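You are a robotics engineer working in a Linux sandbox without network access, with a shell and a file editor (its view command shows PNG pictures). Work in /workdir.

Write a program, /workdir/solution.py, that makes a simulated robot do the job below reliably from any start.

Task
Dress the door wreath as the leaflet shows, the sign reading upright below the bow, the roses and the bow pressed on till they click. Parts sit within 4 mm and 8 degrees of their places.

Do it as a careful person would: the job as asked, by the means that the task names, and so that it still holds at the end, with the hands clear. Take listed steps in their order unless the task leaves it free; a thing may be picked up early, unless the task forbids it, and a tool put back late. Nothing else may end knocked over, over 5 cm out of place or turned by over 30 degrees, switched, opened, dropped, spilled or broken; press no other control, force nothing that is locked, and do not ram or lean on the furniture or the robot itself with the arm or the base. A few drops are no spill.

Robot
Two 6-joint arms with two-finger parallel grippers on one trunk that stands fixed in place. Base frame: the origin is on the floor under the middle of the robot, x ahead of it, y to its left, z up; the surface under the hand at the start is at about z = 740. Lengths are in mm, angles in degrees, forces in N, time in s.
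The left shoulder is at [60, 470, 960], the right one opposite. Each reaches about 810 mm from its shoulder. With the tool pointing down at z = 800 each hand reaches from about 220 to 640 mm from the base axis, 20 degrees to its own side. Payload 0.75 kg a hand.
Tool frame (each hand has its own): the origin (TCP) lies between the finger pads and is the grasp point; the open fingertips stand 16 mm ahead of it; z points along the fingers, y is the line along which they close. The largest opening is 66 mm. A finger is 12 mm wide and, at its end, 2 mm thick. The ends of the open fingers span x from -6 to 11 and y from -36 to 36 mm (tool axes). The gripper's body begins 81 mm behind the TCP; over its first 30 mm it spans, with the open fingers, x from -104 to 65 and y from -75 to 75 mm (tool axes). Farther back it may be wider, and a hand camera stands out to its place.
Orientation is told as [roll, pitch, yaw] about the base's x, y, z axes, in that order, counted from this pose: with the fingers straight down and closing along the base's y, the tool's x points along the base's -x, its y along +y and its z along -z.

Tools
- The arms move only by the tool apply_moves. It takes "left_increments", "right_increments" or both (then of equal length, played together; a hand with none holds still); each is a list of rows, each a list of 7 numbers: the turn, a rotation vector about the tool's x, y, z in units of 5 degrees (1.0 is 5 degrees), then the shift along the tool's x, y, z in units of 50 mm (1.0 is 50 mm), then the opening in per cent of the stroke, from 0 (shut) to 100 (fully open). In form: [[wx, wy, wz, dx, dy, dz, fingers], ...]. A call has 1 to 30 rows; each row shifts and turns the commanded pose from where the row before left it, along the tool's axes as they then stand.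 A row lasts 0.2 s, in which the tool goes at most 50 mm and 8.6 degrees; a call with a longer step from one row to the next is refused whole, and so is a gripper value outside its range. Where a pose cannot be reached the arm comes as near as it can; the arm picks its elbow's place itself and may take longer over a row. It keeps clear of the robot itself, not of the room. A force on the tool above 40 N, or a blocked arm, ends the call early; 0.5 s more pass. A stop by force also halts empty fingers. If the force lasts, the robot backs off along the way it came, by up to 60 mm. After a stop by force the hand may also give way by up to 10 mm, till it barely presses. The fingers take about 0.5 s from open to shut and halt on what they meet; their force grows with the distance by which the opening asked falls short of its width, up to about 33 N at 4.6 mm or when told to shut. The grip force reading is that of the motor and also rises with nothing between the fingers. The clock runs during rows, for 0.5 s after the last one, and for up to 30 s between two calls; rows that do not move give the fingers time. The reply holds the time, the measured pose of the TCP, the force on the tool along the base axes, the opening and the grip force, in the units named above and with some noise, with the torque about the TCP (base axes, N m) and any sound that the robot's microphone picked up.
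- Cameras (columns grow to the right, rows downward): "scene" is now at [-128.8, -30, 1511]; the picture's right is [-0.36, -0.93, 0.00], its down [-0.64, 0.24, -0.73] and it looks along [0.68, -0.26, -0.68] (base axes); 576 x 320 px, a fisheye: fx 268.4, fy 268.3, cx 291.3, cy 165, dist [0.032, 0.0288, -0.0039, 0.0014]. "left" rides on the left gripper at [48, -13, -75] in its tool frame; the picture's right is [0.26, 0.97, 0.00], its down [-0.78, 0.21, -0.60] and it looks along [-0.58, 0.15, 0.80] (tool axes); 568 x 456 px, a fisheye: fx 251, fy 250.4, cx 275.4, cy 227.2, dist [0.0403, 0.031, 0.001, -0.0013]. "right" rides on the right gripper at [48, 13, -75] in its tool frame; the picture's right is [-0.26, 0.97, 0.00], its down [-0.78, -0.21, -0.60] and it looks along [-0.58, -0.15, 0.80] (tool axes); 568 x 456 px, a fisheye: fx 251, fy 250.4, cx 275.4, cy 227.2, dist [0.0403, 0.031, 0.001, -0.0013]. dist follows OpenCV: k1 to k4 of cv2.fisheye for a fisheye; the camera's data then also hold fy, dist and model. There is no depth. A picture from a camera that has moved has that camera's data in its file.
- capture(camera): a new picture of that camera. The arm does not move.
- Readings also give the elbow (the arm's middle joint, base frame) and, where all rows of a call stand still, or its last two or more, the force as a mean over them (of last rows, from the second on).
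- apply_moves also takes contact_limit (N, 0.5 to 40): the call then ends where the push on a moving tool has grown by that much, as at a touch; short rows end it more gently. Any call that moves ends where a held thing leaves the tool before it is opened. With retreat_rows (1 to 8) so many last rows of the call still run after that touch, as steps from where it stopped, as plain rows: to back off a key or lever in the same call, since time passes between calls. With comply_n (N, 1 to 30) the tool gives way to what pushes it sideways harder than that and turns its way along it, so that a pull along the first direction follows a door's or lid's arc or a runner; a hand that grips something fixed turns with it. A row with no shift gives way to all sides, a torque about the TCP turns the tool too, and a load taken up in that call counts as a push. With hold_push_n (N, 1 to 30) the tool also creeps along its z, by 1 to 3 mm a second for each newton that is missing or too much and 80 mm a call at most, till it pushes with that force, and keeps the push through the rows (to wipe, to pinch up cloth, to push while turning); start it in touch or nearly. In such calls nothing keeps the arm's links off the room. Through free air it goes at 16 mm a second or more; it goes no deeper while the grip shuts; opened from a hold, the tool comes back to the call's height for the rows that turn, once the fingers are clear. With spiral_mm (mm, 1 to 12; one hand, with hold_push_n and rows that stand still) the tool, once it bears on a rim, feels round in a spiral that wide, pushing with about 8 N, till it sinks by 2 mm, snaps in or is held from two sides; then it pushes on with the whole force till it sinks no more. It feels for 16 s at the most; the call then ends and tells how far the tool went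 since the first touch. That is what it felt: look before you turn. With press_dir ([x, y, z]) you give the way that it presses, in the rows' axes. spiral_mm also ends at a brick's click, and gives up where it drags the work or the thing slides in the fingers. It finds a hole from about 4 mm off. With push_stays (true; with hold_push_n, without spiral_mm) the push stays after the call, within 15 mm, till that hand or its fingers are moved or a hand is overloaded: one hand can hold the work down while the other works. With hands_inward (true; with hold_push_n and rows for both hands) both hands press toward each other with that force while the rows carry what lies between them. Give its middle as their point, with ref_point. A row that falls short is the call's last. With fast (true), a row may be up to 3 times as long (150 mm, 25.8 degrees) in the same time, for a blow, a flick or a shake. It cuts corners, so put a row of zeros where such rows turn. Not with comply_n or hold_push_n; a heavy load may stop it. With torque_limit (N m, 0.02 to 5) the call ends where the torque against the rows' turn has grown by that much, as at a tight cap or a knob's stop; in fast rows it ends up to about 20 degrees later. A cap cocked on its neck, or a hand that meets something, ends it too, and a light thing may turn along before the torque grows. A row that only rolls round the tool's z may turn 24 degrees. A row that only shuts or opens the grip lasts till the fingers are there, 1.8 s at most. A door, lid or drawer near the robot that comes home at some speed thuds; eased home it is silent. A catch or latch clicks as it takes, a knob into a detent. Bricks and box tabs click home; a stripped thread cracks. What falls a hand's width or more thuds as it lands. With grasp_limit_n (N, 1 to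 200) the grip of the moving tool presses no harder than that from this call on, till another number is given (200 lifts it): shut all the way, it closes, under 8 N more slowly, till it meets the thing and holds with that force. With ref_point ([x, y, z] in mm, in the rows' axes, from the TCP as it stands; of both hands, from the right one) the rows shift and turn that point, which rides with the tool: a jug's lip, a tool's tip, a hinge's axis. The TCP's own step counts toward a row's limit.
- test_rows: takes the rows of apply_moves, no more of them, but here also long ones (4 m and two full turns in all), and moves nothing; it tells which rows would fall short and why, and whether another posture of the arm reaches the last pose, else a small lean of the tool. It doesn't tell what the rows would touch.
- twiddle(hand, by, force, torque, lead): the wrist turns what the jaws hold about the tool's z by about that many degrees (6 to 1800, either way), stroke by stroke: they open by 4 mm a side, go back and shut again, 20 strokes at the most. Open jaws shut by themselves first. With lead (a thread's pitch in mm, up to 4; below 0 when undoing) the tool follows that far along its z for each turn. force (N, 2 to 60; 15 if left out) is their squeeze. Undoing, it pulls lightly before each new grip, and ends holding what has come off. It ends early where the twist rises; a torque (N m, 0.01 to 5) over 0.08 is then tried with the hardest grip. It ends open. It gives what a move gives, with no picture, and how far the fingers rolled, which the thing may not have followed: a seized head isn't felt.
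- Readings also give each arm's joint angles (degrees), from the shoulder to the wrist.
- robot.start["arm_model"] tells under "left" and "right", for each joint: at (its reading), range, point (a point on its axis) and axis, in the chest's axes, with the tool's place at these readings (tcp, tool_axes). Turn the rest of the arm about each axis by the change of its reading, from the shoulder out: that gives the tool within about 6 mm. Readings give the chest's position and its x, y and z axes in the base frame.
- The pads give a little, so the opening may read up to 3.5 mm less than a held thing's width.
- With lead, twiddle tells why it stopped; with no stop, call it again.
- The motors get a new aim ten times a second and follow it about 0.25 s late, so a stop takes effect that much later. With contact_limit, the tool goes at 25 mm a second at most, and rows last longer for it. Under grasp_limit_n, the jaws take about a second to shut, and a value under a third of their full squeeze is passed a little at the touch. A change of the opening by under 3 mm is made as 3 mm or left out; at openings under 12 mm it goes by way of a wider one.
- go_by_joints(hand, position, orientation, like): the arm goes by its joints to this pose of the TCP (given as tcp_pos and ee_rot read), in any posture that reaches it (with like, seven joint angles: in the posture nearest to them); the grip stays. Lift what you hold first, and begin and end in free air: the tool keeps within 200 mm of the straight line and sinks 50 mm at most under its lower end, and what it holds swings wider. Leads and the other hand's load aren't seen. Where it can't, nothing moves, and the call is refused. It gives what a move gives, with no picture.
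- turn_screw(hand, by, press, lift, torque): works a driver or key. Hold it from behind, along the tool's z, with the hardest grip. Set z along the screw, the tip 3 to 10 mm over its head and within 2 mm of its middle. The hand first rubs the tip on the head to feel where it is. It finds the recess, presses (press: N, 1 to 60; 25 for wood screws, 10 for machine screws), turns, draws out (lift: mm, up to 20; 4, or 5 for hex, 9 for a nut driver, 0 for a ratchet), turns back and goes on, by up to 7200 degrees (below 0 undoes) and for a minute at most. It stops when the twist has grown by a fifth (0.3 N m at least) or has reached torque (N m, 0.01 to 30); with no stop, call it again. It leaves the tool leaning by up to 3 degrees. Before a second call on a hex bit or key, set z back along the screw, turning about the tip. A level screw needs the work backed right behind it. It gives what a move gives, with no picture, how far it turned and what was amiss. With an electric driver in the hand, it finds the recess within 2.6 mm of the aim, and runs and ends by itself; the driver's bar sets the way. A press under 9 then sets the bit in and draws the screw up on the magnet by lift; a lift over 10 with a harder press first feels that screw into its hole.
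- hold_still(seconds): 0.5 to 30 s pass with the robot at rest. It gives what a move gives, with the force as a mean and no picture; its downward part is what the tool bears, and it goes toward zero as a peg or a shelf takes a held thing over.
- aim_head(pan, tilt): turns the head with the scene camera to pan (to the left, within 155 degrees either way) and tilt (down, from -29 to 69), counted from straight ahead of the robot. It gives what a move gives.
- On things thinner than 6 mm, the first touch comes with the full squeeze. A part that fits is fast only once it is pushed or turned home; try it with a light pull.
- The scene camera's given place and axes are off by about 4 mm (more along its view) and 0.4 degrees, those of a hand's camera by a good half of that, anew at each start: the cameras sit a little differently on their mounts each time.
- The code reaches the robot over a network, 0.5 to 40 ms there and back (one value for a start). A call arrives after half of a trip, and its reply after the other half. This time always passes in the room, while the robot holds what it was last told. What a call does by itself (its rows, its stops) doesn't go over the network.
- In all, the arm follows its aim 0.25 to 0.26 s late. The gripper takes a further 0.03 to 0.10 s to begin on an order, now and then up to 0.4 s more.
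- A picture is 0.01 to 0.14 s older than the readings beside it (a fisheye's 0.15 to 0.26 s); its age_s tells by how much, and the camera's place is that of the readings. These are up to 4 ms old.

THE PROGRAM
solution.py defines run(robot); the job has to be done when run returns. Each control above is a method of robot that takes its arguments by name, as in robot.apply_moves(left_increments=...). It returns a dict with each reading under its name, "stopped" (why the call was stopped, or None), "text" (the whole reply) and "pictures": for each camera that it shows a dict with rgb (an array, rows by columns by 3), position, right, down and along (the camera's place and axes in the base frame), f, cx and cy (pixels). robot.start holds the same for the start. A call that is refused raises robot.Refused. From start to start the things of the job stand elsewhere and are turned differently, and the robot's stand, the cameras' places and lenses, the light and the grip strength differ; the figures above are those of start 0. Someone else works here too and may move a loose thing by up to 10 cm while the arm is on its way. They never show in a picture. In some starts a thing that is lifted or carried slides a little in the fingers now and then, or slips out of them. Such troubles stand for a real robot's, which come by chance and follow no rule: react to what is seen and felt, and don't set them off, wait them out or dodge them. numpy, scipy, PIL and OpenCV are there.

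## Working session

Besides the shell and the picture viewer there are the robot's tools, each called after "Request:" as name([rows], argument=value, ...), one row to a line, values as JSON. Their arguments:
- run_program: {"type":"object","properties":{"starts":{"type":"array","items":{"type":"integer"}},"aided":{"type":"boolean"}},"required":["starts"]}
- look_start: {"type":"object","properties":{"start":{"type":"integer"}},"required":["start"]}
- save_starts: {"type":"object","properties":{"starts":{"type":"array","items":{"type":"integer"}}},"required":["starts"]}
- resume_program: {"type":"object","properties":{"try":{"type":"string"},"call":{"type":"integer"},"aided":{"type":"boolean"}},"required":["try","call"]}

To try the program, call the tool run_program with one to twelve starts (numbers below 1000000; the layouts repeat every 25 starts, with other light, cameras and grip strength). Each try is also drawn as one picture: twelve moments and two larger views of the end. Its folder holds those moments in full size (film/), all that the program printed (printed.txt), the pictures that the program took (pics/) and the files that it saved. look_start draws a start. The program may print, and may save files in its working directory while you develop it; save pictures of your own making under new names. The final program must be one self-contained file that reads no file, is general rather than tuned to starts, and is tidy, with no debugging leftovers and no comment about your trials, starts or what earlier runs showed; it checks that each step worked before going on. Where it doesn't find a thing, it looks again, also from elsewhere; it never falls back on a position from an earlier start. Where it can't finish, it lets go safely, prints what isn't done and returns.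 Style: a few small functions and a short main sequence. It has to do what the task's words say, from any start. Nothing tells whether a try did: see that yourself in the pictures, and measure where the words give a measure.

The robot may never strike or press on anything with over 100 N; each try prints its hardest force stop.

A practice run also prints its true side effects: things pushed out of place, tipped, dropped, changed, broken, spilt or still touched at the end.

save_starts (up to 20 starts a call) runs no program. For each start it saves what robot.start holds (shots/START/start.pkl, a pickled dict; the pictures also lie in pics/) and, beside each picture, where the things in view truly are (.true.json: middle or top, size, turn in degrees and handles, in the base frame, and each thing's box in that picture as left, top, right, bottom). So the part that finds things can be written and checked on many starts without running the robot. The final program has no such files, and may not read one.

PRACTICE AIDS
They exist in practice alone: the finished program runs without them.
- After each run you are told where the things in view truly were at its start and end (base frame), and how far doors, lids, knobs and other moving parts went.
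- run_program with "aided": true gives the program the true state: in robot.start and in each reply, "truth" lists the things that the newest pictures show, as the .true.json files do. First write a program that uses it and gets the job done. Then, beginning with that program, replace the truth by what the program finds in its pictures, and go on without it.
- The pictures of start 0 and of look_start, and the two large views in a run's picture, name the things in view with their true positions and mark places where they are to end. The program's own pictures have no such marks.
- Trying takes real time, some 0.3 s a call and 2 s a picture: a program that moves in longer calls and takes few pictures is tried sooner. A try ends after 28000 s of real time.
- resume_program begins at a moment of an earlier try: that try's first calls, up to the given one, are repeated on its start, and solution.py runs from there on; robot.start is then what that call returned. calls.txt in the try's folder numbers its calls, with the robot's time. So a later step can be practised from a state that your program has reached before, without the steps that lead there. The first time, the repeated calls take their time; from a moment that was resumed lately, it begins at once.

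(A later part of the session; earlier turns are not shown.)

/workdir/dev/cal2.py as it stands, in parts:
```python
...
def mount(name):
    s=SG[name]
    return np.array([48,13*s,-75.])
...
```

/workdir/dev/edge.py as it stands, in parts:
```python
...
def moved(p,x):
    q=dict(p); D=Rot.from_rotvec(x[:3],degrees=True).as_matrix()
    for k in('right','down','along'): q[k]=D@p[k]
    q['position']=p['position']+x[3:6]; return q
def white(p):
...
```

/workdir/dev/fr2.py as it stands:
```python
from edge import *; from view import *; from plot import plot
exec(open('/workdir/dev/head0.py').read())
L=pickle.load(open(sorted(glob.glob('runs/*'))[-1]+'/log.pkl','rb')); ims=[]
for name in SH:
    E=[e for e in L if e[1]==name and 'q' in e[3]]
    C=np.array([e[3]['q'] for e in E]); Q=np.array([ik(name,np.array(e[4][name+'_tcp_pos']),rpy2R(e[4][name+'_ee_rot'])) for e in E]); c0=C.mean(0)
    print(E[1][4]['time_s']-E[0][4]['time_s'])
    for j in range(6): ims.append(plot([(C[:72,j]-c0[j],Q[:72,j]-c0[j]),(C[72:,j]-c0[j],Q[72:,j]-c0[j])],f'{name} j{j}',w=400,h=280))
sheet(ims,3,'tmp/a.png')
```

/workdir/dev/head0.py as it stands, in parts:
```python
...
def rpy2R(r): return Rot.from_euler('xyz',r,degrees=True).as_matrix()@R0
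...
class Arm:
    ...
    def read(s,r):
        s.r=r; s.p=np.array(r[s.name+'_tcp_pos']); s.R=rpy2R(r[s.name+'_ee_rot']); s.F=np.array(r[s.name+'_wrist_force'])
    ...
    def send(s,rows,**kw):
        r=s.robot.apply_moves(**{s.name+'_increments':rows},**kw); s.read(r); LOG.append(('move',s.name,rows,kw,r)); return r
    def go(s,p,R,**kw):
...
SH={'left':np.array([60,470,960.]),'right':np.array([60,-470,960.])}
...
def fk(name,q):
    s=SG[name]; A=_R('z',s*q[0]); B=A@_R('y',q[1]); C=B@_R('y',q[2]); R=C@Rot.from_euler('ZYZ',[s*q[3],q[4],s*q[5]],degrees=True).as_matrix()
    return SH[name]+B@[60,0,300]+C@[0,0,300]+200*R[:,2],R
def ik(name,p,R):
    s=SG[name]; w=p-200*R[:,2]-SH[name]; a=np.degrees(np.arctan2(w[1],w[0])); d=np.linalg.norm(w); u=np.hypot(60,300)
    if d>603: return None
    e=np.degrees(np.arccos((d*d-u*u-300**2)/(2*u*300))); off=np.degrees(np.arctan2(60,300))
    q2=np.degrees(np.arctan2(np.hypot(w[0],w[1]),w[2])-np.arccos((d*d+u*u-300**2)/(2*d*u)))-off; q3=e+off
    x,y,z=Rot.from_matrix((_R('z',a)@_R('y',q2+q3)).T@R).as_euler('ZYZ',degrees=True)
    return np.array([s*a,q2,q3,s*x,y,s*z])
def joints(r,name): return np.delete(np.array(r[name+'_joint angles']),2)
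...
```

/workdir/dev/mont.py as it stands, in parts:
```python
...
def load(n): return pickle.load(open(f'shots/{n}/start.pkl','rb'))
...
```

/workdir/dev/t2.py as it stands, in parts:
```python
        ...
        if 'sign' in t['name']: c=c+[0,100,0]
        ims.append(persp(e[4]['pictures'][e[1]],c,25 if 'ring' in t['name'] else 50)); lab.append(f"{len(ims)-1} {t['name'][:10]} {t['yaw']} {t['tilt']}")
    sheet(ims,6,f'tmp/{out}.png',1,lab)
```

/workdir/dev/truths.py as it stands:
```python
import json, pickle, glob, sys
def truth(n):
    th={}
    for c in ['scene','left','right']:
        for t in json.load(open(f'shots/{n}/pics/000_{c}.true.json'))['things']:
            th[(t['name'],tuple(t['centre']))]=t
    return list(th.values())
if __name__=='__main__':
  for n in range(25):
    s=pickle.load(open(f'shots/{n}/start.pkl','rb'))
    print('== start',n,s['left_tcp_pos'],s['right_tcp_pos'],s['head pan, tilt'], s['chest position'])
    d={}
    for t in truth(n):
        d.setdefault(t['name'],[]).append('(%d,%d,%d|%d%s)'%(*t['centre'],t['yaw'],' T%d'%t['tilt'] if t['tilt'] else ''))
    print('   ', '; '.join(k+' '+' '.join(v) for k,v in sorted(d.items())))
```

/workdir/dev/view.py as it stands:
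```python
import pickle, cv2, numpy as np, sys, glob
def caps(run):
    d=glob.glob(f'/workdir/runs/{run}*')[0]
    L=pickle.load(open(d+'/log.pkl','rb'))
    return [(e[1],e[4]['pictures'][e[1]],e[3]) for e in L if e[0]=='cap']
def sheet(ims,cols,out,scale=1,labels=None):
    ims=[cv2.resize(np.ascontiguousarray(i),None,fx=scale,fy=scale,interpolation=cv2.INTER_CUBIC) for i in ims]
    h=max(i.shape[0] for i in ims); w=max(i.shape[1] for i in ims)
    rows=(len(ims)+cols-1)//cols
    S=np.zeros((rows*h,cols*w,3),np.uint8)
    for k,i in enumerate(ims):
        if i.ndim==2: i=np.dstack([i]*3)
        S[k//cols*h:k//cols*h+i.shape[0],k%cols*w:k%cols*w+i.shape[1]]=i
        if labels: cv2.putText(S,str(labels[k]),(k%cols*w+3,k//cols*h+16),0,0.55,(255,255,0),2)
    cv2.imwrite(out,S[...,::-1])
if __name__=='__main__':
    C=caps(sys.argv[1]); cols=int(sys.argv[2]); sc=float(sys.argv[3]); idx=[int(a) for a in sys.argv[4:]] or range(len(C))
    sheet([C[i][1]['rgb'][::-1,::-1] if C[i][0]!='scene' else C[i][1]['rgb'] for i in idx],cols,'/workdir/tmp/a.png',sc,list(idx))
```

Request:
run_program(starts=[7])

```text
start 7: the program ran to its end; ended at 174 s after 222 calls; force stops 0; side effects: none; picture: runs/008_start7/film.png
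truly, at the start (base frame, mm): vine ring middle [490.0, 30.0, 772.0], turned -90.0 degrees; leaf rosette middle [640.0, 388.0, 754.0], turned 120.0 degrees; leaf rosette middle [638.0, 245.0, 754.0], turned 99.0 degrees; leaf rosette middle [503.0, 362.0, 754.0], turned -40.0 degrees; leaf rosette middle [504.0, 244.0, 754.0], turned -15.0 degrees; welcome sign middle [380.0, 295.0, 761.0], turned -90.0 degrees; hanging loop middle [612.0, -170.0, 754.0], turned -90.0 degrees; red rose head middle [343.0, -170.0, 771.0], turned 90.0 degrees; red rose head middle [402.0, -406.0, 762.0], turned 89.0 degrees; red rose head middle [331.0, -318.0, 771.0], turned 75.0 degrees; red rose head middle [455.0, -228.0, 771.0], turned -13.0 degrees; white rose head middle [548.0, -330.0, 769.0], turned -108.0 degrees; white rose head middle [503.0, -138.0, 769.0], turned 54.0 degrees; white rose head middle [447.0, -330.0, 769.0], turned -90.0 degrees; gold bow middle [654.0, -273.0, 763.0], turned -58.0 degrees; wreath board middle [495.0, 30.0, 749.0], turned -90.0 degrees
truly, at the end (base frame, mm): vine ring middle [490.0, 30.0, 772.0], turned -90.0 degrees; leaf rosette middle [640.0, 388.0, 754.0], turned 120.0 degrees; leaf rosette middle [638.0, 245.0, 754.0], turned 99.0 degrees; leaf rosette middle [503.0, 362.0, 754.0], turned -40.0 degrees; leaf rosette middle [504.0, 244.0, 754.0], turned -15.0 degrees; welcome sign middle [380.0, 295.0, 761.0], turned -90.0 degrees; hanging loop middle [612.0, -170.0, 754.0], turned -90.0 degrees; red rose head middle [343.0, -170.0, 771.0], turned 90.0 degrees; red rose head middle [402.0, -406.0, 762.0], turned 89.0 degrees; red rose head middle [331.0, -318.0, 771.0], turned 75.0 degrees; red rose head middle [455.0, -228.0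, 771.0], turned -13.0 degrees; white rose head middle [548.0, -330.0, 769.0], turned -108.0 degrees; white rose head middle [503.0, -138.0, 769.0], turned 54.0 degrees; white rose head middle [447.0, -330.0, 769.0], turned -90.0 degrees; gold bow middle [654.0, -273.0, 763.0], turned -58.0 degrees; folded pink t-shirt middle [495.0, 575.0, 771.0], turned -89.0 degrees
```

```bash
cd /workdir && python3 dev/fr2.py
```

```text
0.7000000000000011
0.7000000000000028
```

View /workdir/tmp/a.png

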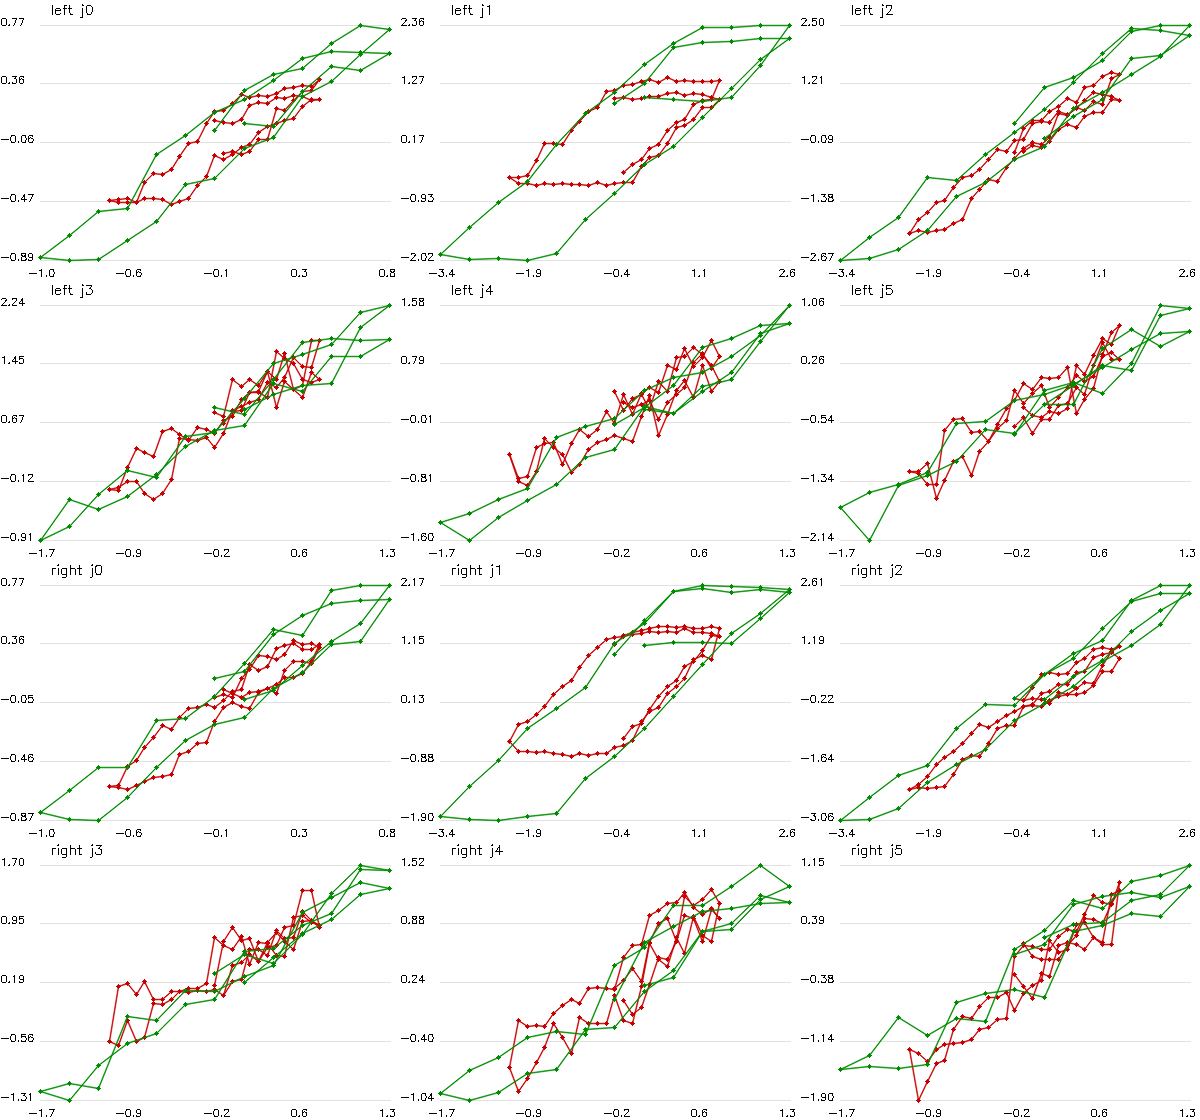

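```bash
cd /workdir && cat > dev/fr3.py <<'EOF'
from edge import *; from view import *; from plot import plot
exec(open('/workdir/dev/head0.py').read())
np.set_printoptions(precision=2,suppress=True,linewidth=200)
L=pickle.load(open('runs/008_start7/log.pkl','rb')); ims=[]
for name in SH:
    E=[e for e in L if e[1]==name and 'q' in e[3]]
    C=np.array([e[3]['q'] for e in E]); Q=np.array([joints(e[4],name) for e in E]); P=np.array([e[4][name+'_tcp_pos'] for e in E])
    print(name,C[0])
    for i in range(24,37): print(i,(Q[i]-C[i]),P[i]-fk(name,C[i])[0],E[i][4][name+'_wrist_force'],E[i][4][name+'_wrist_torque'])
EOF
python3 dev/fr3.py
```

```text
left [35.05 41.22 71.32  0.08 37.83  0.07]
24 [ 0.25  1.78  0.08  0.87  0.42 -0.12] [ -6.96  -0.41 -19.95] [0.0, -1.0, -4.6] [-0.08, -0.12, 0.01]
25 [ 0.09  1.63  0.23  1.05  0.29 -0.35] [ -6.63   0.26 -19.3 ] [1.5, -2.1, -5.0] [-0.01, -0.07, 0.0]
26 [ 0.14  1.68  0.18  0.72  0.37 -0.37] [ -6.38  -0.08 -19.67] [5.1, -3.3, -4.4] [0.11, 0.12, -0.03]
27 [ 0.18  1.73  0.03  1.    0.54 -0.5 ] [ -6.33   0.07 -19.25] [-1.4, -0.6, -3.6] [-0.04, -0.23, -0.02]
28 [ 0.13  1.68  0.18  1.17  0.32 -0.72] [ -5.87   0.   -18.93] [1.3, -1.0, -3.2] [0.03, -0.04, -0.08]
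29 [ 0.07  1.53  0.23  1.15  0.19 -0.35] [ -5.6   -0.37 -18.02] [1.8, -1.5, -3.0] [-0.1, 0.01, 0.01]
30 [ 0.12  1.68  0.28  0.92  0.47 -0.37] [ -6.41   0.15 -20.13] [2.2, -1.3, -4.3] [0.06, 0.14, 0.04]
31 [ 0.16  1.83  0.13  1.    0.54 -0.6 ] [ -6.22  -0.13 -21.04] [1.5, -2.0, -3.7] [0.09, 0.05, -0.07]
32 [ 0.01  1.68  0.18  1.17  0.62 -0.82] [ -6.01   0.67 -20.06] [0.6, -1.1, -3.9] [0.09, -0.02, -0.07]
33 [ 0.05  1.53  0.03  1.05  0.29 -0.35] [ -4.89  -0.54 -17.59] [3.3, -1.9, -2.9] [-0.04, 0.13, 0.0]
34 [ 0.1   1.68 -0.02  0.72  0.37 -0.27] [ -5.06  -0.36 -19.03] [4.6, -2.4, -3.4] [0.01, 0.18, 0.03]
35 [ 0.14  1.83 -0.07  0.8   0.64 -0.2 ] [ -5.82  -0.58 -20.27] [0.4, -0.5, -3.7] [-0.12, -0.1, 0.01]
36 [ 0.1   1.58 -0.22  0.72  0.27 -0.27] [ -3.76  -1.06 -16.03] [8.5, -6.9, -2.8] [0.07, 0.16, -0.02]
right [35.05 41.22 71.32  0.08 37.83  0.07]
24 [ 0.05  1.88 -0.12  0.37  0.42 -0.32] [ -4.86  -0.99 -19.55] [3.0, 2.7, -4.4] [-0.03, 0.16, -0.03]
25 [ 0.09  1.83 -0.07  0.45  0.49 -0.25] [ -5.13  -0.86 -19.7 ] [2.4, 1.1, -3.4] [-0.02, 0.13, -0.02]
26 [ 0.14  1.88 -0.12  0.52  0.57 -0.17] [ -5.58  -0.42 -19.97] [1.1, 1.5, -3.7] [0.0, 0.1, -0.01]
27 [ 0.18  1.83  0.03  0.6   0.64 -0.3 ] [ -6.03  -0.87 -20.75] [0.8, 0.9, -3.5] [-0.09, 0.14, -0.02]
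28 [ 0.13  1.78 -0.02  0.67  0.72 -0.42] [ -5.67  -1.   -19.73] [0.0, -0.1, -3.7] [0.06, -0.09, -0.05]
29 [ 0.17  1.83 -0.07  0.75  0.69 -0.35] [ -5.8   -0.13 -19.72] [0.4, 0.3, -3.9] [0.05, -0.03, -0.01]
30 [ 0.12  1.88 -0.22  0.82  0.77 -0.47] [ -5.41  -0.25 -19.73] [0.6, -0.4, -5.0] [-0.02, 0.0, 0.0]
31 [ 0.16  1.83 -0.17  0.9   0.74 -0.5 ] [ -5.32   0.33 -19.04] [-0.7, -0.6, -4.1] [0.04, -0.05, 0.02]
32 [ 0.01  1.78 -0.12  0.97  0.72 -0.72] [ -5.01  -0.27 -19.16] [2.9, 2.0, -2.4] [-0.14, 0.15, -0.04]
33 [ 0.05  1.83 -0.27  1.05  0.79 -0.65] [ -4.89   0.34 -18.89] [2.0, 0.9, -4.5] [-0.02, 0.07, 0.01]
34 [-0.    1.88 -0.22  1.12  0.87 -0.87] [ -4.56  -0.44 -19.83] [1.4, 0.5, -4.1] [-0.05, 0.0, 0.0]
35 [ 0.04  1.73 -0.27  0.5   0.44 -0.2 ] [ -2.92  -0.42 -17.77] [8.2, 5.5, -1.6] [-0.07, 0.16, -0.05]
36 [-0.    1.48 -0.42  0.32  0.17 -0.27] [ -0.86  -0.04 -12.73] [5.4, 4.5, -2.3] [-0.03, -0.01, -0.01]
```

```bash
cd /workdir && cat >> dev/head0.py <<'EOF'
def jac(name,q):
    p,R=fk(name,q); J=np.zeros((6,6))
    for i in range(6):
        d=np.zeros(6); d[i]=1e-3; p2,R2=fk(name,q+d); J[:3,i]=(p2-p)/np.radians(1e-3); J[3:,i]=Rot.from_matrix(R2@R.T).as_rotvec()/np.radians(1e-3)
    return J
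EOF
cat > dev/fr4.py <<'EOF'
from edge import *; from view import *; from plot import plot
exec(open('/workdir/dev/head0.py').read())
np.set_printoptions(precision=2,suppress=True,linewidth=200)
L=pickle.load(open('runs/008_start7/log.pkl','rb')); ims=[]
for name in SH:
    E=[e for e in L if e[1]==name and 'q' in e[3]]
    C=np.array([e[3]['q'] for e in E]); Q=np.array([ik(name,np.array(e[4][name+'_tcp_pos']),rpy2R(e[4][name+'_ee_rot'])) for e in E])
    T=np.array([jac(name,q).T@np.r_[np.array(e[4][name+'_wrist_force'])/1000,e[4][name+'_wrist_torque']] for q,e in zip(Q,E)])
    for j in range(6):
        k=np.polyfit(C[:,j]-Q[:,j],T[:,j],1); print(name,j,k,'Nm/deg; corr',np.corrcoef(C[:,j]-Q[:,j],T[:,j])[0,1].round(2),'tau range',np.percentile(T[:,j],[5,95]))
ims=[c[1]['rgb'][::-1,::-1] for c in caps('005')]
s=pickle.load(open('shots/1/start.pkl','rb'))
sheet([np.clip(ims[10][:150,130:290]*1.8,0,255).astype(np.uint8),np.clip(ims[11][:150,130:290]*1.8,0,255).astype(np.uint8),np.clip(ims[12][20:200,210:370]*1.8,0,255).astype(np.uint8)],3,'tmp/a.png',3.5)
EOF
python3 dev/fr4.py
```

```text
left 0 [-0.41  0.01] Nm/deg; corr -0.19 tau range [-0.54  0.54]
left 1 [-1.8  -0.52] Nm/deg; corr -0.92 tau range [-1.73  2.67]
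left 2 [-2.13 -0.1 ] Nm/deg; corr -0.62 tau range [-1.76  1.84]
left 3 [-0.03 -0.03] Nm/deg; corr -0.09 tau range [-0.13  0.11]
left 4 [-1.38 -0.27] Nm/deg; corr -0.53 tau range [-1.06  0.87]
left 5 [-0.08  0.02] Nm/deg; corr -0.36 tau range [-0.08  0.08]
right 0 [-0.43 -0.02] Nm/deg; corr -0.19 tau range [-0.48  0.48]
right 1 [-1.67 -0.58] Nm/deg; corr -0.9 tau range [-1.59  2.5 ]
right 2 [-2.07  0.36] Nm/deg; corr -0.55 tau range [-1.79  1.82]
right 3 [-0.01 -0.01] Nm/deg; corr -0.04 tau range [-0.15  0.12]
right 4 [-1.4  -0.55] Nm/deg; corr -0.58 tau range [-1.11  0.9 ]
right 5 [-0.04  0.01] Nm/deg; corr -0.23 tau range [-0.07  0.06]
```

```bash
cd /workdir && mkdir -p dev/src && cat > dev/src/a_base.py <<'EOF'
import cv2
import numpy as np
from scipy.ndimage import map_coordinates
from scipy.optimize import least_squares
from scipy.spatial.transform import Rotation

TABLE, BOARD, DISC = 740.0, 749.0, 778.0
UP = np.array([0.0, 0.0, 1.0])


# ---------------------------------------------------------------- geometry

def turn(axis, degrees):
    """4x4 pose that turns about the x, y or z axis."""
    c, s = np.cos(np.radians(degrees)), np.sin(np.radians(degrees))
    i, j = {"x": (1, 2), "y": (2, 0), "z": (0, 1)}[axis]
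    pose = np.eye(4)
    pose[i, i], pose[i, j], pose[j, i], pose[j, j] = c, -s, s, c
    return pose


def shift(vector, rotvec=None):
    """4x4 pose from a position and an optional rotation vector in degrees."""
    pose = np.eye(4)
    pose[:3, 3] = vector
    if rotvec is not None:
        pose[:3, :3] = cv2.Rodrigues(np.radians(np.asarray(rotvec, float)))[0]
    return pose


def apply(pose, points):
    return np.asarray(points, float) @ pose[:3, :3].T + pose[:3, 3]


def inverse(pose):
    return np.linalg.inv(pose)


def rotvec(pose):
    return Rotation.from_matrix(pose[:3, :3]).as_rotvec(degrees=True)


def norm(vector):
    return np.linalg.norm(vector, axis=-1)


def wrap(degrees, period=360):
    return (degrees + period / 2) % period - period / 2


def bearing(vector):
    return np.degrees(np.arctan2(vector[1], vector[0]))


def heading(degrees):
    return np.array([np.cos(np.radians(degrees)), np.sin(np.radians(degrees)), 0.0])


def leaning(position, azimuth, tilt):
    """Tool pose with the fingers leaning from straight down toward an azimuth."""
    return shift(position) @ turn("z", azimuth) @ turn("y", 180 - tilt)


def lathe(profile, sides=36):
    """Points of a solid of revolution given as (radius, height) pairs."""
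    angle = np.arange(sides) * 2 * np.pi / sides
    return np.concatenate([np.c_[r * np.cos(angle), r * np.sin(angle), np.full(sides, z)] for r, z in profile])


# -------------------------------------------------------------------- arms

UPPER_ARM, KINK = np.hypot(60, 300), np.degrees(np.arctan2(60, 300))
LOW = np.array([-170, -100, 24, -170, 12, -172])
HIGH = np.array([170, 68, 170, 170, 122, 172])
SLACK = np.array([0.10, 0.85, 0.27, 0.12, 0.12, 0.12])
DROOP = np.array([0.0, -0.7, 0.1, 0.0, -0.2, 0.0])


class Trouble(Exception):
    """A step that did not work out."""


class Arm:
    """One arm: kinematics with calibrated errors, and moves that make up for joint friction."""

    def __init__(self, robot, name):
        self.robot, self.name = robot, name
        self.side = 1 if name == "right" else -1
        self.shoulder = np.array([60.0, -470.0 * self.side, 960.0])
        self.errors = np.zeros(15)
        self.droop, self.way, self.opening = DROOP.copy(), np.zeros(6), 100.0
        self.read(robot.start)
        self.sent = self.forward(self.joints)
        self.mount = inverse(self.sent) @ camera_pose(robot.start["pictures"][name])

    def forward(self, q):
        pose = shift(self.shoulder) @ turn("z", self.side * q[0]) @ turn("y", q[1]) @ shift([60, 0, 300])
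        pose = pose @ turn("y", q[2]) @ shift([0, 0, 300]) @ turn("z", self.side * q[3])
        return pose @ turn("y", q[4]) @ turn("z", self.side * q[5]) @ shift([0, 0, 200])

    def backward(self, pose):
        """Joint angles of a pose; the elbow comes out straight where it is too far away."""
        wrist = pose[:3, 3] - 200 * pose[:3, 2] - self.shoulder
        span, azimuth = min(norm(wrist), UPPER_ARM + 300), bearing(wrist)
        bend = np.degrees(np.arccos(np.clip((span ** 2 - UPPER_ARM ** 2 - 300 ** 2) / (600 * UPPER_ARM), -1, 1)))
        lift = np.degrees(np.arccos(np.clip((span ** 2 + UPPER_ARM ** 2 - 300 ** 2) / (2 * span * UPPER_ARM), -1, 1)))
        lean = np.degrees(np.arctan2(norm(wrist[:2]), wrist[2])) - lift - KINK
        m = (turn("z", azimuth) @ turn("y", lean + bend + KINK)).T @ pose
        roll, pitch, spin = bearing(m[:2, 2]), np.degrees(np.arccos(np.clip(m[2, 2], -1, 1))), bearing([-m[2, 0], m[2, 1]])
        return np.array([self.side * azimuth, lean, bend + KINK, self.side * roll, pitch, self.side * spin])

    def offsets(self, q, errors):
        """True minus read joint angles: encoder offsets and sag under gravity."""
        upper, fore, hand = np.sin(np.radians([q[1] + KINK, q[1] + q[2], q[1] + q[2] + q[4]]))
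        return errors[:6] + np.array([0, errors[12] * (upper + 0.6 * fore - 1.3), errors[13] * (fore - 1), 0, errors[14] * hand, 0])

    def tool(self, q=None, errors=None):
        """True tool pose at read joint angles."""
        q, errors = self.joints if q is None else q, self.errors if errors is None else errors
        return self.forward(q + self.offsets(q, errors))

    def eye(self, errors=None):
        """True pose of the hand camera in the tool frame."""
        errors = self.errors if errors is None else errors
        return shift(errors[6:9]) @ self.mount @ shift([0, 0, 0], errors[9:12])

    def solve(self, pose):
        """Joint readings at which the tool truly has this pose."""
        q = self.backward(pose)
        return q - self.offsets(q, self.errors)

    def reaches(self, pose):
        q = self.solve(pose)
        return bool(np.all(q > LOW) and np.all(q < HIGH))

    def read(self, reply):
        roll, pitch, yaw = reply[self.name + "_ee_rot"]
        pose = shift(reply[self.name + "_tcp_pos"]) @ turn("z", yaw) @ turn("y", pitch) @ turn("x", roll) @ turn("y", 180)
        self.joints, self.reply = self.backward(pose), reply
        self.width = reply[self.name + "_gripper_width"]
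        self.force = np.array(reply[self.name + "_wrist_force"])

    def send(self, commands, rest=0, **options):
        """Play commanded joint angles, one row each, then some rows at rest."""
        rows = []
        for command in commands:
            pose = self.forward(command)
            step, self.sent = inverse(self.sent) @ pose, pose
            rows.append([*(rotvec(step) / 5).tolist(), *(step[:3, 3] / 50).tolist(), self.opening])
        rows += [[0, 0, 0, 0, 0, 0, self.opening]] * rest
        for first in range(0, len(rows), 30):
            self.read(self.robot.apply_moves(**{self.name + "_increments": rows[first:first + 30]}, **options))
            if self.reply["stopped"] or "out of reach" in self.reply["text"]:
                self.sent, self.way = self.forward(self.joints + self.droop), np.zeros(6)
                raise Trouble(f"the {self.name} arm was stopped: {self.reply['stopped']}")

    def follow(self, path, pace=40.0, rest=0):
        """Go through joint angles, at most pace mm a row, leading each joint by its friction."""
        path, commands, last = [self.joints, *path], [], self.backward(self.sent)
        for here, there in zip(path, path[1:]):
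            self.way = np.where(abs(there - here) > 0.04, np.sign(there - here), self.way)
            lead = self.droop + SLACK * self.way
            for goal in ([here + lead] if not commands else []) + [there + lead]:
                poses = [self.forward(q) for q in np.linspace(last, goal, 9)]
                steps = [inverse(a) @ b for a, b in zip(poses, poses[1:])]
                length = 8 * max(max(norm(s[:3, 3]) / (pace if commands else 45), norm(rotvec(s)) / 7.5) for s in steps)
                commands += list(np.linspace(last, goal, int(length) + 2)[1:])
                last = goal
        self.send(commands, rest)
        self.droop -= np.clip(self.joints - path[-1], -3, 3) * 0.7

    def line(self, pose, pace=15.0, rest=0):
        """Go to a pose on a straight line."""
        start = self.tool()
        step = inverse(start) @ pose
        count = int(max(norm(step[:3, 3]) / 15, norm(rotvec(step)) / 5)) + 1
        shares = np.arange(1, count + 1) / count
        self.follow([self.solve(start @ shift(step[:3, 3] * f, rotvec(step) * f)) for f in shares], pace, rest)

    def settle(self, pose, point=(0, 0, 0), within=0.5, tries=8):
        """Correct until a point of the tool is where the pose puts it; height counts less."""
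        for _ in range(tries):
            miss = apply(self.tool(), point) - apply(pose, point)
            if norm(miss * [1, 1, 0.4]) < within:
                break
            self.follow([self.solve(pose)], 5)

    def fingers(self, width, **options):
        self.opening = float(np.clip(width / 0.66, 0, 100))
        self.send([], 1, **options)
        self.send([], 2, **options)

    def look(self):
        self.send([], 1)
        return View(self.robot.capture(camera=self.name)["pictures"][self.name], self)


# ---------------------------------------------------------------- pictures

def camera_pose(picture):
    pose = shift(picture["position"])
    pose[:3, :3] = Rotation.from_matrix(np.transpose([picture["right"], picture["down"], picture["along"]])).as_matrix()
    return pose


class View:
    """A picture with its lens and the place that it was taken from."""

    def __init__(self, picture, arm=None):
        self.rgb, self.arm, self.given = picture["rgb"], arm, camera_pose(picture)
        self.focus, self.centre = np.array([picture["f"], picture["fy"]]), np.array([picture["cx"], picture["cy"]])
        self.dist = np.array(picture["dist"])
        if arm:
            self.joints, self.width = arm.backward(self.given @ inverse(arm.mount)), arm.width
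        self.smooth = cv2.GaussianBlur(self.rgb.astype(np.float32) / 255, (0, 0), 0.6)

    def pose(self, errors=None):
        return self.arm.tool(self.joints, errors) @ self.arm.eye(errors) if self.arm else self.given

    def lens(self, local):
        """Pixels of points in the camera's frame."""
        radius = np.maximum(norm(local[..., :2]), 1e-9)
        angle = np.arctan2(radius, local[..., 2])
        bent = angle * np.polyval([*self.dist[::-1], 1], angle ** 2)
        return self.centre + self.focus * local[..., :2] * (bent / radius)[..., None]

    def project(self, points):
        return self.lens(apply(inverse(self.pose()), points))

    def rays(self, pixels):
        flat = (np.asarray(pixels, float) - self.centre) / self.focus
        bent, angles = np.maximum(norm(flat), 1e-9), np.linspace(0, 1.7, 400)
        angle = np.interp(bent, angles * np.polyval([*self.dist[::-1], 1], angles ** 2), angles)
        local = np.concatenate([flat * (np.sin(angle) / bent)[..., None], np.cos(angle)[..., None]], -1)
        return local @ self.pose()[:3, :3].T

    def ground(self, pixels, height):
        """Where the pixels' rays meet a level."""
        rays, eye = self.rays(pixels), self.pose()[:3, 3]
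        return eye + rays * ((height - eye[2]) / rays[..., 2:])


def sample(image, pixels):
    return map_coordinates(image, [pixels[..., 1], pixels[..., 0]], order=1, mode="nearest")


def outline(project, solids, spacing=2.0):
    """Points on the outline of a union of convex solids, and their outward normals in the picture."""
    hulls = []
    for solid in solids:
        pixels = project(solid)
        order = cv2.convexHull(pixels.astype(np.float32), returnPoints=False)[:, 0]
        order = np.r_[order, order[0]]
        edges = np.diff(pixels[order], axis=0)
        hulls.append((solid[order], pixels[order], norm(edges) + 1e-9, edges[:, ::-1] * [1, -1] / (norm(edges)[:, None] + 1e-9)))
    points, normals = [], []
    for k, (corners, pixels, lengths, outward) in enumerate(hulls):
        along = np.r_[0, np.cumsum(lengths)]
        stops = np.arange(0, along[-1], spacing)
        edge = np.searchsorted(along, stops, "right") - 1
        share = ((stops - along[edge]) / lengths[edge])[:, None]
        beyond = pixels[edge] * (1 - share) + pixels[edge + 1] * share + 1.5 * outward[edge]
        free = np.ones(len(stops), bool)
        for _, other, _, sides in hulls[:k] + hulls[k + 1:]:
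            free &= (beyond @ sides.T - (other[:-1] * sides).sum(1)).max(1) > 0.5
        points.append((corners[edge] * (1 - share) + corners[edge + 1] * share)[free])
        normals.append(outward[edge][free])
    return np.concatenate(points), np.concatenate(normals)


def edges(image, pixels, normals, reach):
    """The steepest fall of the image along each normal: its pixels and its strength."""
    steps = np.arange(-reach - 1, reach + 1.01, 0.5)
    values = sample(image, pixels[:, None] + normals[:, None] * steps[:, None])
    fall, steps = values[:, :-4] - values[:, 4:], steps[2:-2]
    best = np.clip(np.argmax(fall * np.exp(-0.5 * (steps / reach) ** 2), 1), 1, len(steps) - 2)
    a, b, c = (fall[np.arange(len(best)), best + k] for k in (-1, 0, 1))
    offset = steps[best] + 0.5 * np.clip(0.5 * (a - c) / np.minimum(a - 2 * b + c, -1e-6), -1, 1)
    return pixels + normals * offset[:, None], np.maximum(b, 0)
EOF
cat > dev/src/x_log.py <<'EOF'


# ---- development logging
import pickle, time, traceback
LOG=[]
np.set_printoptions(precision=2,suppress=True,linewidth=220)
def say(*a): print(f'[{len(LOG)}]',*a,file=open('notes.txt','a'))
class Spy:
    def __init__(s,robot): s.r=robot; s.start=robot.start; s.Refused=robot.Refused
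    def __getattr__(s,name):
        def call(**kw):
            r=getattr(s.r,name)(**kw); LOG.append((name,kw,r)); return r
        return call
def truth(r,name): return [t for t in r.get('truth',[]) if name in t['name']]
def heard(r): return [l for l in r['text'].split('\n') if not l.startswith(('left_','right_','time_s','chest','head pan')) and 'joints allow' not in l]
def run(robot):
    spy=Spy(robot); t=time.time()
    try: main(spy)
    except Exception: say(traceback.format_exc()); print(traceback.format_exc()[-600:])
    finally:
        say('real time',time.time()-t,'cpu',time.process_time())
        pickle.dump((robot.start,LOG,KEEP),open('log.pkl','wb'))
KEEP={}
EOF
cat > dev/fing.py <<'EOF'
from edge import *; from view import *
C=caps('005'); 
s=pickle.load(open('shots/1/start.pkl','rb'))
im=s['pictures']['right']['rgb']; im2=C[14][1]['rgb']
def grid(im,sc=2):
    im=(255*(im/255.)**0.6).astype(np.uint8)
    im=cv2.resize(im,None,fx=sc,fy=sc,interpolation=cv2.INTER_CUBIC)
    for x in range(0,568,50): cv2.putText(im,str(x),(x*sc,12),0,0.4,(255,255,0)); im[::4,x*sc]=(255,255,0)
    for y in range(0,456,50): cv2.putText(im,str(y),(0,y*sc),0,0.4,(255,255,0)); im[y*sc,::4]=(255,255,0)
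    return im
sheet([grid(im)[250:],grid(im2)[250:]],1,'tmp/a.png')
EOF
python3 dev/fing.py
```

```text
(no output)
```

View /workdir/tmp/a.png

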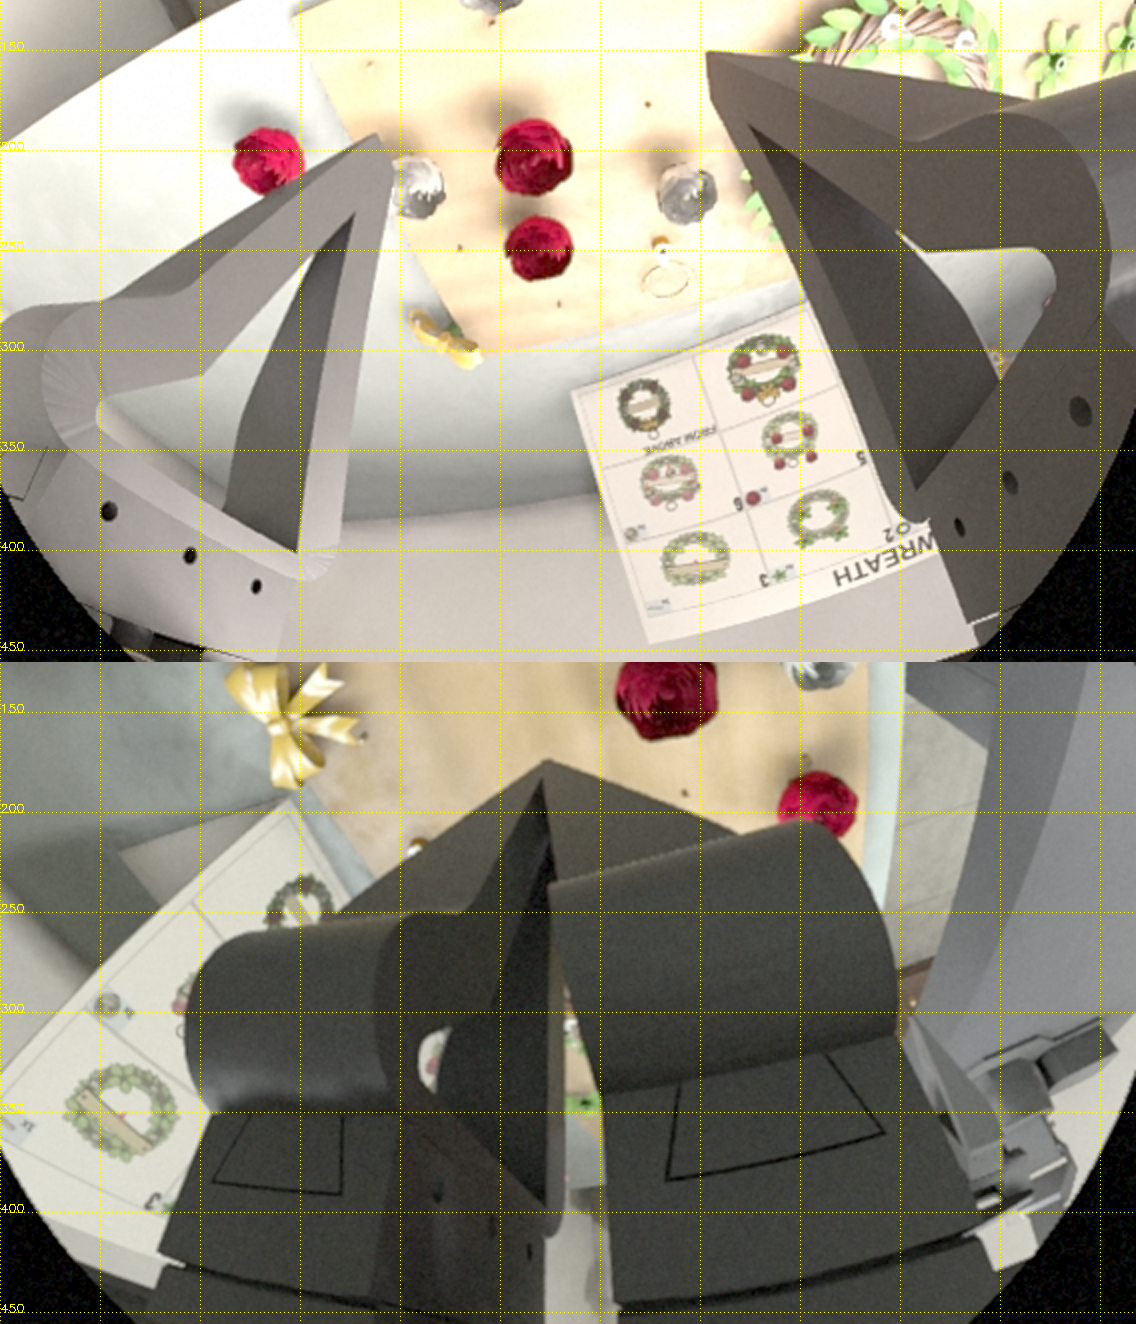

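```bash
cd /workdir && cat > dev/fing2.py <<'EOF'
exec(open('/workdir/dev/src/a_base.py').read()); import pickle
np.set_printoptions(precision=1,suppress=True,linewidth=220)
class Rb: pass
rb=Rb(); rb.start=pickle.load(open('shots/1/start.pkl','rb'))
a=Arm(rb,'right'); v=View(rb.start['pictures']['right'],a)
print(a.mount[:3,3])
def un(pts,y):
    r=v.rays(np.array(pts,float))@a.tool()[:3,:3]; c=a.mount[:3,3]
    return c+r*((y-c[1])/r[:,1:2])
print(un([(353.5,151),(355.5,175),(447,382),(437,195),(510,181.5),(555,250),(375,187),(458,370),(463,251),(528,265)],33))
print(un([(189,191.5),(196,213),(167,410),(95,269),(50,276),(22,305),(176,232),(149,402),(102,311),(48,332)],-33))
M=[]
for n in range(25):
    rb.start=pickle.load(open(f'shots/{n}/start.pkl','rb'))
    M.append(np.r_[Arm(rb,'left').mount[:3,3],Arm(rb,'right').mount[:3,3],rb.start['pictures']['left']['f'],rb.start['pictures']['right']['f']])
print(np.mean(M,0),np.std(M,0))
EOF
python3 dev/fing2.py
```

```text
[ 47.2  12.2 -75.3]
[[  9.9  33.   14.8]
 [ -1.3  33.   16.1]
 [ -7.8  33.  -63. ]
 [ 24.   33.  -43.6]
 [ 33.8  33.  -57.3]
 [ 31.1  33.  -64.9]
 [  6.8  33.   -9.4]
 [ -0.4  33.  -63.2]
 [ 19.9  33.  -52.8]
 [ 27.4  33.  -63.1]]
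[[ 11.6 -33.   10.3]
 [  2.9 -33.    7.4]
 [-12.7 -33.  -61.9]
 [ 24.4 -33.  -44.9]
 [ 31.2 -33.  -53.4]
 [ 32.1 -33.  -60.6]
 [  7.9 -33.  -11.5]
 [ -5.  -33.  -62.1]
 [ 17.8 -33.  -50.8]
 [ 25.7 -33.  -61.3]]
[ 47.8 -12.7 -75.8  47.8  12.6 -75.5 251.  251. ] [0.5 0.5 0.2 0.5 0.6 0.2 0.  0. ]
```

```bash
cd /workdir && cat > dev/src/b_ring.py <<'EOF'


FINGER = [[(x, y, z) for x, z, thick in corners for y in (0, thick)] for corners in (
    [(11, 16, 2.5), (-1, 16, 2.5), (24, -44, 20), (-11, -63, 24), (24, -63, 24)],
    [(24, -44, 20), (34, -54, 23), (34, -64, 23), (30, -81, 26), (-14, -81, 26), (-11, -63, 24)])]


def cover(view, solids, margin=0):
    """Mask of the pixels that convex solids cover."""
    mask = np.zeros(view.rgb.shape[:2], np.uint8)
    for solid in solids:
        hull = cv2.convexHull(np.clip(view.project(solid), -2000, 2000).astype(np.int32))
        cv2.fillConvexPoly(mask, hull, 1)
        if margin:
            cv2.polylines(mask, [hull], True, 1, 2 * margin)
    return mask > 0


def finger_solids(width):
    blend = np.linspace(0, 1, 7)[:, None, None, None]
    solids = [(np.array(part) + [0, width / 2, 0]) * [1, side, 1] for part in FINGER for side in (-1, 1)]
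    return [(solid[:, None] * blend + solid[None] * (1 - blend)).reshape(-1, 3) for solid in solids]


def clear_pixels(view, margin=6):
    """Mask of the pixels that lie inside the lens circle and are not hidden by the fingers."""
    rows, columns = np.indices(view.rgb.shape[:2])
    mask = np.hypot(columns - view.centre[0], rows - view.centre[1]) < 1.12 * view.focus[0]
    mask[:3], mask[-3:], mask[:, :3], mask[:, -3:] = False, False, False, False
    if view.arm:
        tool = view.arm.tool(view.joints)
        mask &= ~cover(view, [apply(tool, solid) for solid in finger_solids(view.width)], margin)
    return mask.astype(np.float32)


def overhead(view, images, centre, half, step):
    """Images of a view laid flat on the level of the centre, and the place of each cell."""
    x, y = np.meshgrid(*(np.arange(-h, h + step / 2, step) for h in np.broadcast_to(half, 2)), indexing="ij")
    places = np.dstack([x, y, 0 * x]) + centre
    pixels = view.project(places).astype(np.float32)
    return [cv2.remap(image, pixels, None, cv2.INTER_LINEAR) for image in images], places


def blur(image, sigma):
    return cv2.GaussianBlur(image.astype(np.float32), (0, 0), sigma)


def greenness(view):
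    red, green, blue = cv2.split(view.smooth)
    return (green - np.maximum(red, blue)) / (green + 0.06)


def whiteness(view):
    return view.smooth.min(2) ** 2


def fit(views, solids, feature, place, start, sigma, reaches=(6, 4, 3, 2), masks=None):
    """Parameters at which the solids' outline lies on the edges in the views, and the share that does."""
    images, masks = [feature(view) for view in views], masks or [clear_pixels(view) for view in views]
    start, count = np.array(start, float), len(start)
    x = np.r_[start, np.zeros(len(views))]
    for reach in reaches:
        found = []
        for view, image, mask in zip(views, images, masks):
            pose = place(x, view)
            points, normals = outline(lambda p: view.lens(apply(pose, p)), solids)
            pixels = view.lens(apply(pose, points))
            seen = sample(mask, pixels) > 0.9
            targets, strength = edges(image, pixels[seen], normals[seen], reach)
            weight = np.sqrt(np.minimum(strength / (np.percentile(np.r_[strength, 0], 60) + 1e-6), 1))
            found.append((view, points[seen], normals[seen], targets, weight))

        def misses(y):
            return np.concatenate([w * (((view.lens(apply(place(y, view), p)) - t) * n).sum(1) + swell)
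                                   for (view, p, n, t, w), swell in zip(found, y[count:])])

        def cost(y):
            miss = misses(y) / (0.25 * reach)
            return np.r_[np.sign(miss) * np.sqrt(np.log1p(miss ** 2)) * 0.5, (y[:count] - start) / sigma, y[count:] / 0.3]

        x = least_squares(cost, x, method="lm", max_nfev=6 * (len(x) + 1)).x
    weight = np.concatenate([item[4] for item in found])
    return x[:count], np.sum((abs(misses(x)) < weight) & (weight > 0.6)) / (len(weight) + 10)


# -------------------------------------------------------------------- ring

PEG = [lathe([(9, 0), (9, -1.2)]), lathe([(3.2, 0), (3.2, 9)], 16), lathe([(2.1, 9), (2.1, 15), (1.1, 18)], 12)]
PEGS = np.array([100 * heading(45 * k) for k in range(8)])
ERROR_SIGMA = np.array([1.5, 1, 1, 3, 2, 3, 2, 2, 2, 0.3, 0.3, 0.3, 0.3, 0.3, 0.3])


def ring_pose(x):
    return shift([x[0], x[1], DISC]) @ turn("z", x[2])


def ring_centre(view, near, half):
    """Middle of the best ring of leaves on the table, and how much of it shows."""
    (green,), places = overhead(view, [(greenness(view) > 0.08) * clear_pixels(view)], [*near[:2], 770], half, 3)
    radius = 3 * np.hypot(*np.mgrid[-50:51, -50:51])
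    band, hole = (radius > 78) & (radius < 122), radius < 65
    score = cv2.filter2D(green, -1, band / band.sum() - 0.5 * hole / hole.sum(), borderType=cv2.BORDER_CONSTANT)
    return places.reshape(-1, 3)[score.argmax()], score.max()


def spot_pegs(view, near):
    """Bearings and pixels of the white peg discs, found without trusting the camera's pose."""
    centre = ring_centre(view, near, 190)[0] * [1, 1, 0] + [0, 0, DISC + 1]
    (white, clear), places = overhead(view, [view.smooth.min(2), clear_pixels(view)], centre, 150, 1.5)
    spots = (blur(white, 3) - blur(white, 9)) * (blur(clear, 4) > 0.97) * (abs(norm(places - centre) - 100) < 18)
    peaks = places[(spots == cv2.dilate(spots, np.ones((21, 21)))) & (spots > 0.45 * spots.max())]
    angles = bearing((peaks - centre).T)
    yaw = np.degrees(np.angle(np.exp(8j * np.radians(angles)).sum())) / 8
    regular = abs(wrap(angles - yaw, 45)) < 9
    return angles[regular], view.project(peaks[regular])


def calibrate(views, near):
    """Find the ring and the errors of the arm that took the views; returns the ring's x, y and yaw."""
    arm, spots = views[0].arm, [spot_pegs(view, near) for view in views]
    yaw = np.degrees(np.angle(np.exp(8j * np.radians(np.concatenate([angles for angles, _ in spots]))).sum())) / 8
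    start, sigma = np.r_[near[:2], yaw, np.zeros(15)], np.r_[6, 6, 10, ERROR_SIGMA]

    def place(x, view):
        return inverse(view.pose(x[3:18])) @ ring_pose(x)

    def cost(x):
        misses = [view.lens(apply(place(x, view), PEGS[np.rint((angles - yaw) / 45).astype(int) % 8] + UP)) - pixels
                  for view, (angles, pixels) in zip(views, spots)]
        return np.r_[np.concatenate(misses).ravel() / 2, (x - start) / sigma]

    x = least_squares(cost, least_squares(cost, start, loss="soft_l1").x, loss="cauchy").x
    x, share = fit(views, [solid + peg for peg in PEGS for solid in PEG], whiteness, lambda y, view: place(y + x, view),
                   start * 0, sigma, (4, 3, 2, 2))[0] + x, 0
    arm.errors = x[3:]
    return x[:3]
EOF
cat > dev/lib.py <<'EOF'
import sys, glob, pickle, time
sys.path.insert(0,'/workdir/dev')
for f in sorted(glob.glob('/workdir/dev/src/[a-w]_*.py')): exec(compile(open(f).read(),f,'exec'))
from view import sheet
from truths import truth as truth0
np.set_printoptions(precision=2,suppress=True,linewidth=220)
class Rb:
    def __init__(s,start): s.start=start
def shot(n): return pickle.load(open(f'/workdir/shots/{n}/start.pkl','rb'))
def draw(view,solids,im=None,col=(0,255,255),sc=1):
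    im=cv2.resize(view.rgb,None,fx=sc,fy=sc,interpolation=cv2.INTER_CUBIC) if im is None else im
    P,N=outline(view.project,solids,2.0)
    for u in view.project(P): cv2.circle(im,(int((u[0]+.5)*sc),int((u[1]+.5)*sc)),0 if sc<3 else 1,col,-1)
    return im
def crop(view,c,half,solids=(),n=300,gamma=1):
    eye=view.pose()[:3,3]; d=np.asarray(c,float)-eye; D=norm(d); d/=D
    r=np.cross(d,[0,0,1.]); r/=norm(r); u=np.cross(r,d); a=np.linspace(-half,half,n)
    uv=view.project(c+a[None,:,None]*r-a[:,None,None]*u).astype(np.float32)
    im=cv2.remap(view.rgb,uv,None,cv2.INTER_CUBIC)
    if gamma!=1: im=(255*(im/255.)**gamma).astype(np.uint8)
    if len(solids):
        P,N=outline(view.project,solids,2.0); Q=P-eye; Q=Q*(D/(Q@d))[:,None]
        for x,y in zip(Q@r,Q@u): cv2.circle(im,(int(round((x+half)/(2*half)*(n-1))),int(round((half-y)/(2*half)*(n-1)))),1,(0,255,255),-1)
    return im
EOF
cat > dev/cal3.py <<'EOF'
from lib import *
from view import caps
ims=[]
for n in (0,9,7):
    t=[t for t in truth0(n) if t['name']=='vine ring'][0]; c=np.array(t['centre'])
    C=caps(f'006_start{n}'); rb=Rb(shot(n))
    for name in('left','right'):
        a=Arm(rb,name); V=[View(p,a) for nm,p,r in C if nm==name]
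        for sub in (V[:8],V[8:16],V):
            a.errors=np.zeros(15); t0=time.time(); x=calibrate(sub,c+[3,-3,0]); 
            T=a.tool(a.backward(leaning([500,0,820],40*a.side,30))); T2=a.tool(a.backward(leaning([550,-420*a.side,770],5*a.side,30)))
            print(n,name,x-[c[0],c[1],0],a.errors,(inverse(ring_pose(x))@T)[:3,3],T2[:3,3],round(time.time()-t0,1))
        if n==9:
            ims.append(draw(V[3],[apply(ring_pose(x),s+p) for p in PEGS for s in PEG])); ims[-1][clear_pixels(V[3])<1]//=2; ims[-1][clear_pixels(V[3])<1]+=np.uint8([0,0,90])
sheet(ims,2,'tmp/a.png',1.4)
EOF
python3 dev/cal3.py
```

```text
Traceback (most recent call last):
  File "/workdir/dev/cal3.py", line 10, in <module>
    a.errors=np.zeros(15); t0=time.time(); x=calibrate(sub,c+[3,-3,0]);
                                             ~~~~~~~~~^^^^^^^^^^^^^^^^
  File "/workdir/dev/src/b_ring.py", line 133, in calibrate
    x, share = fit(views, [solid + peg for peg in PEGS for solid in PEG], whiteness, lambda y, view: place(y + x, view),
               ~~~^^^^^^^^^^^^^^^^^^^^^^^^^^^^^^^^^^^^^^^^^^^^^^^^^^^^^^^^^^^^^^^^^^^^^^^^^^^^^^^^^^^^^^^^^^^^^^^^^^^^^^
  File "/workdir/dev/src/b_ring.py", line 65, in fit
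    pose = place(x, view)
  File "/workdir/dev/src/b_ring.py", line 133, in <lambda>
    x, share = fit(views, [solid + peg for peg in PEGS for solid in PEG], whiteness, lambda y, view: place(y + x, view),
                                                                                                           ~~^~~
ValueError: operands could not be broadcast together with shapes (26,) (18,) 
```

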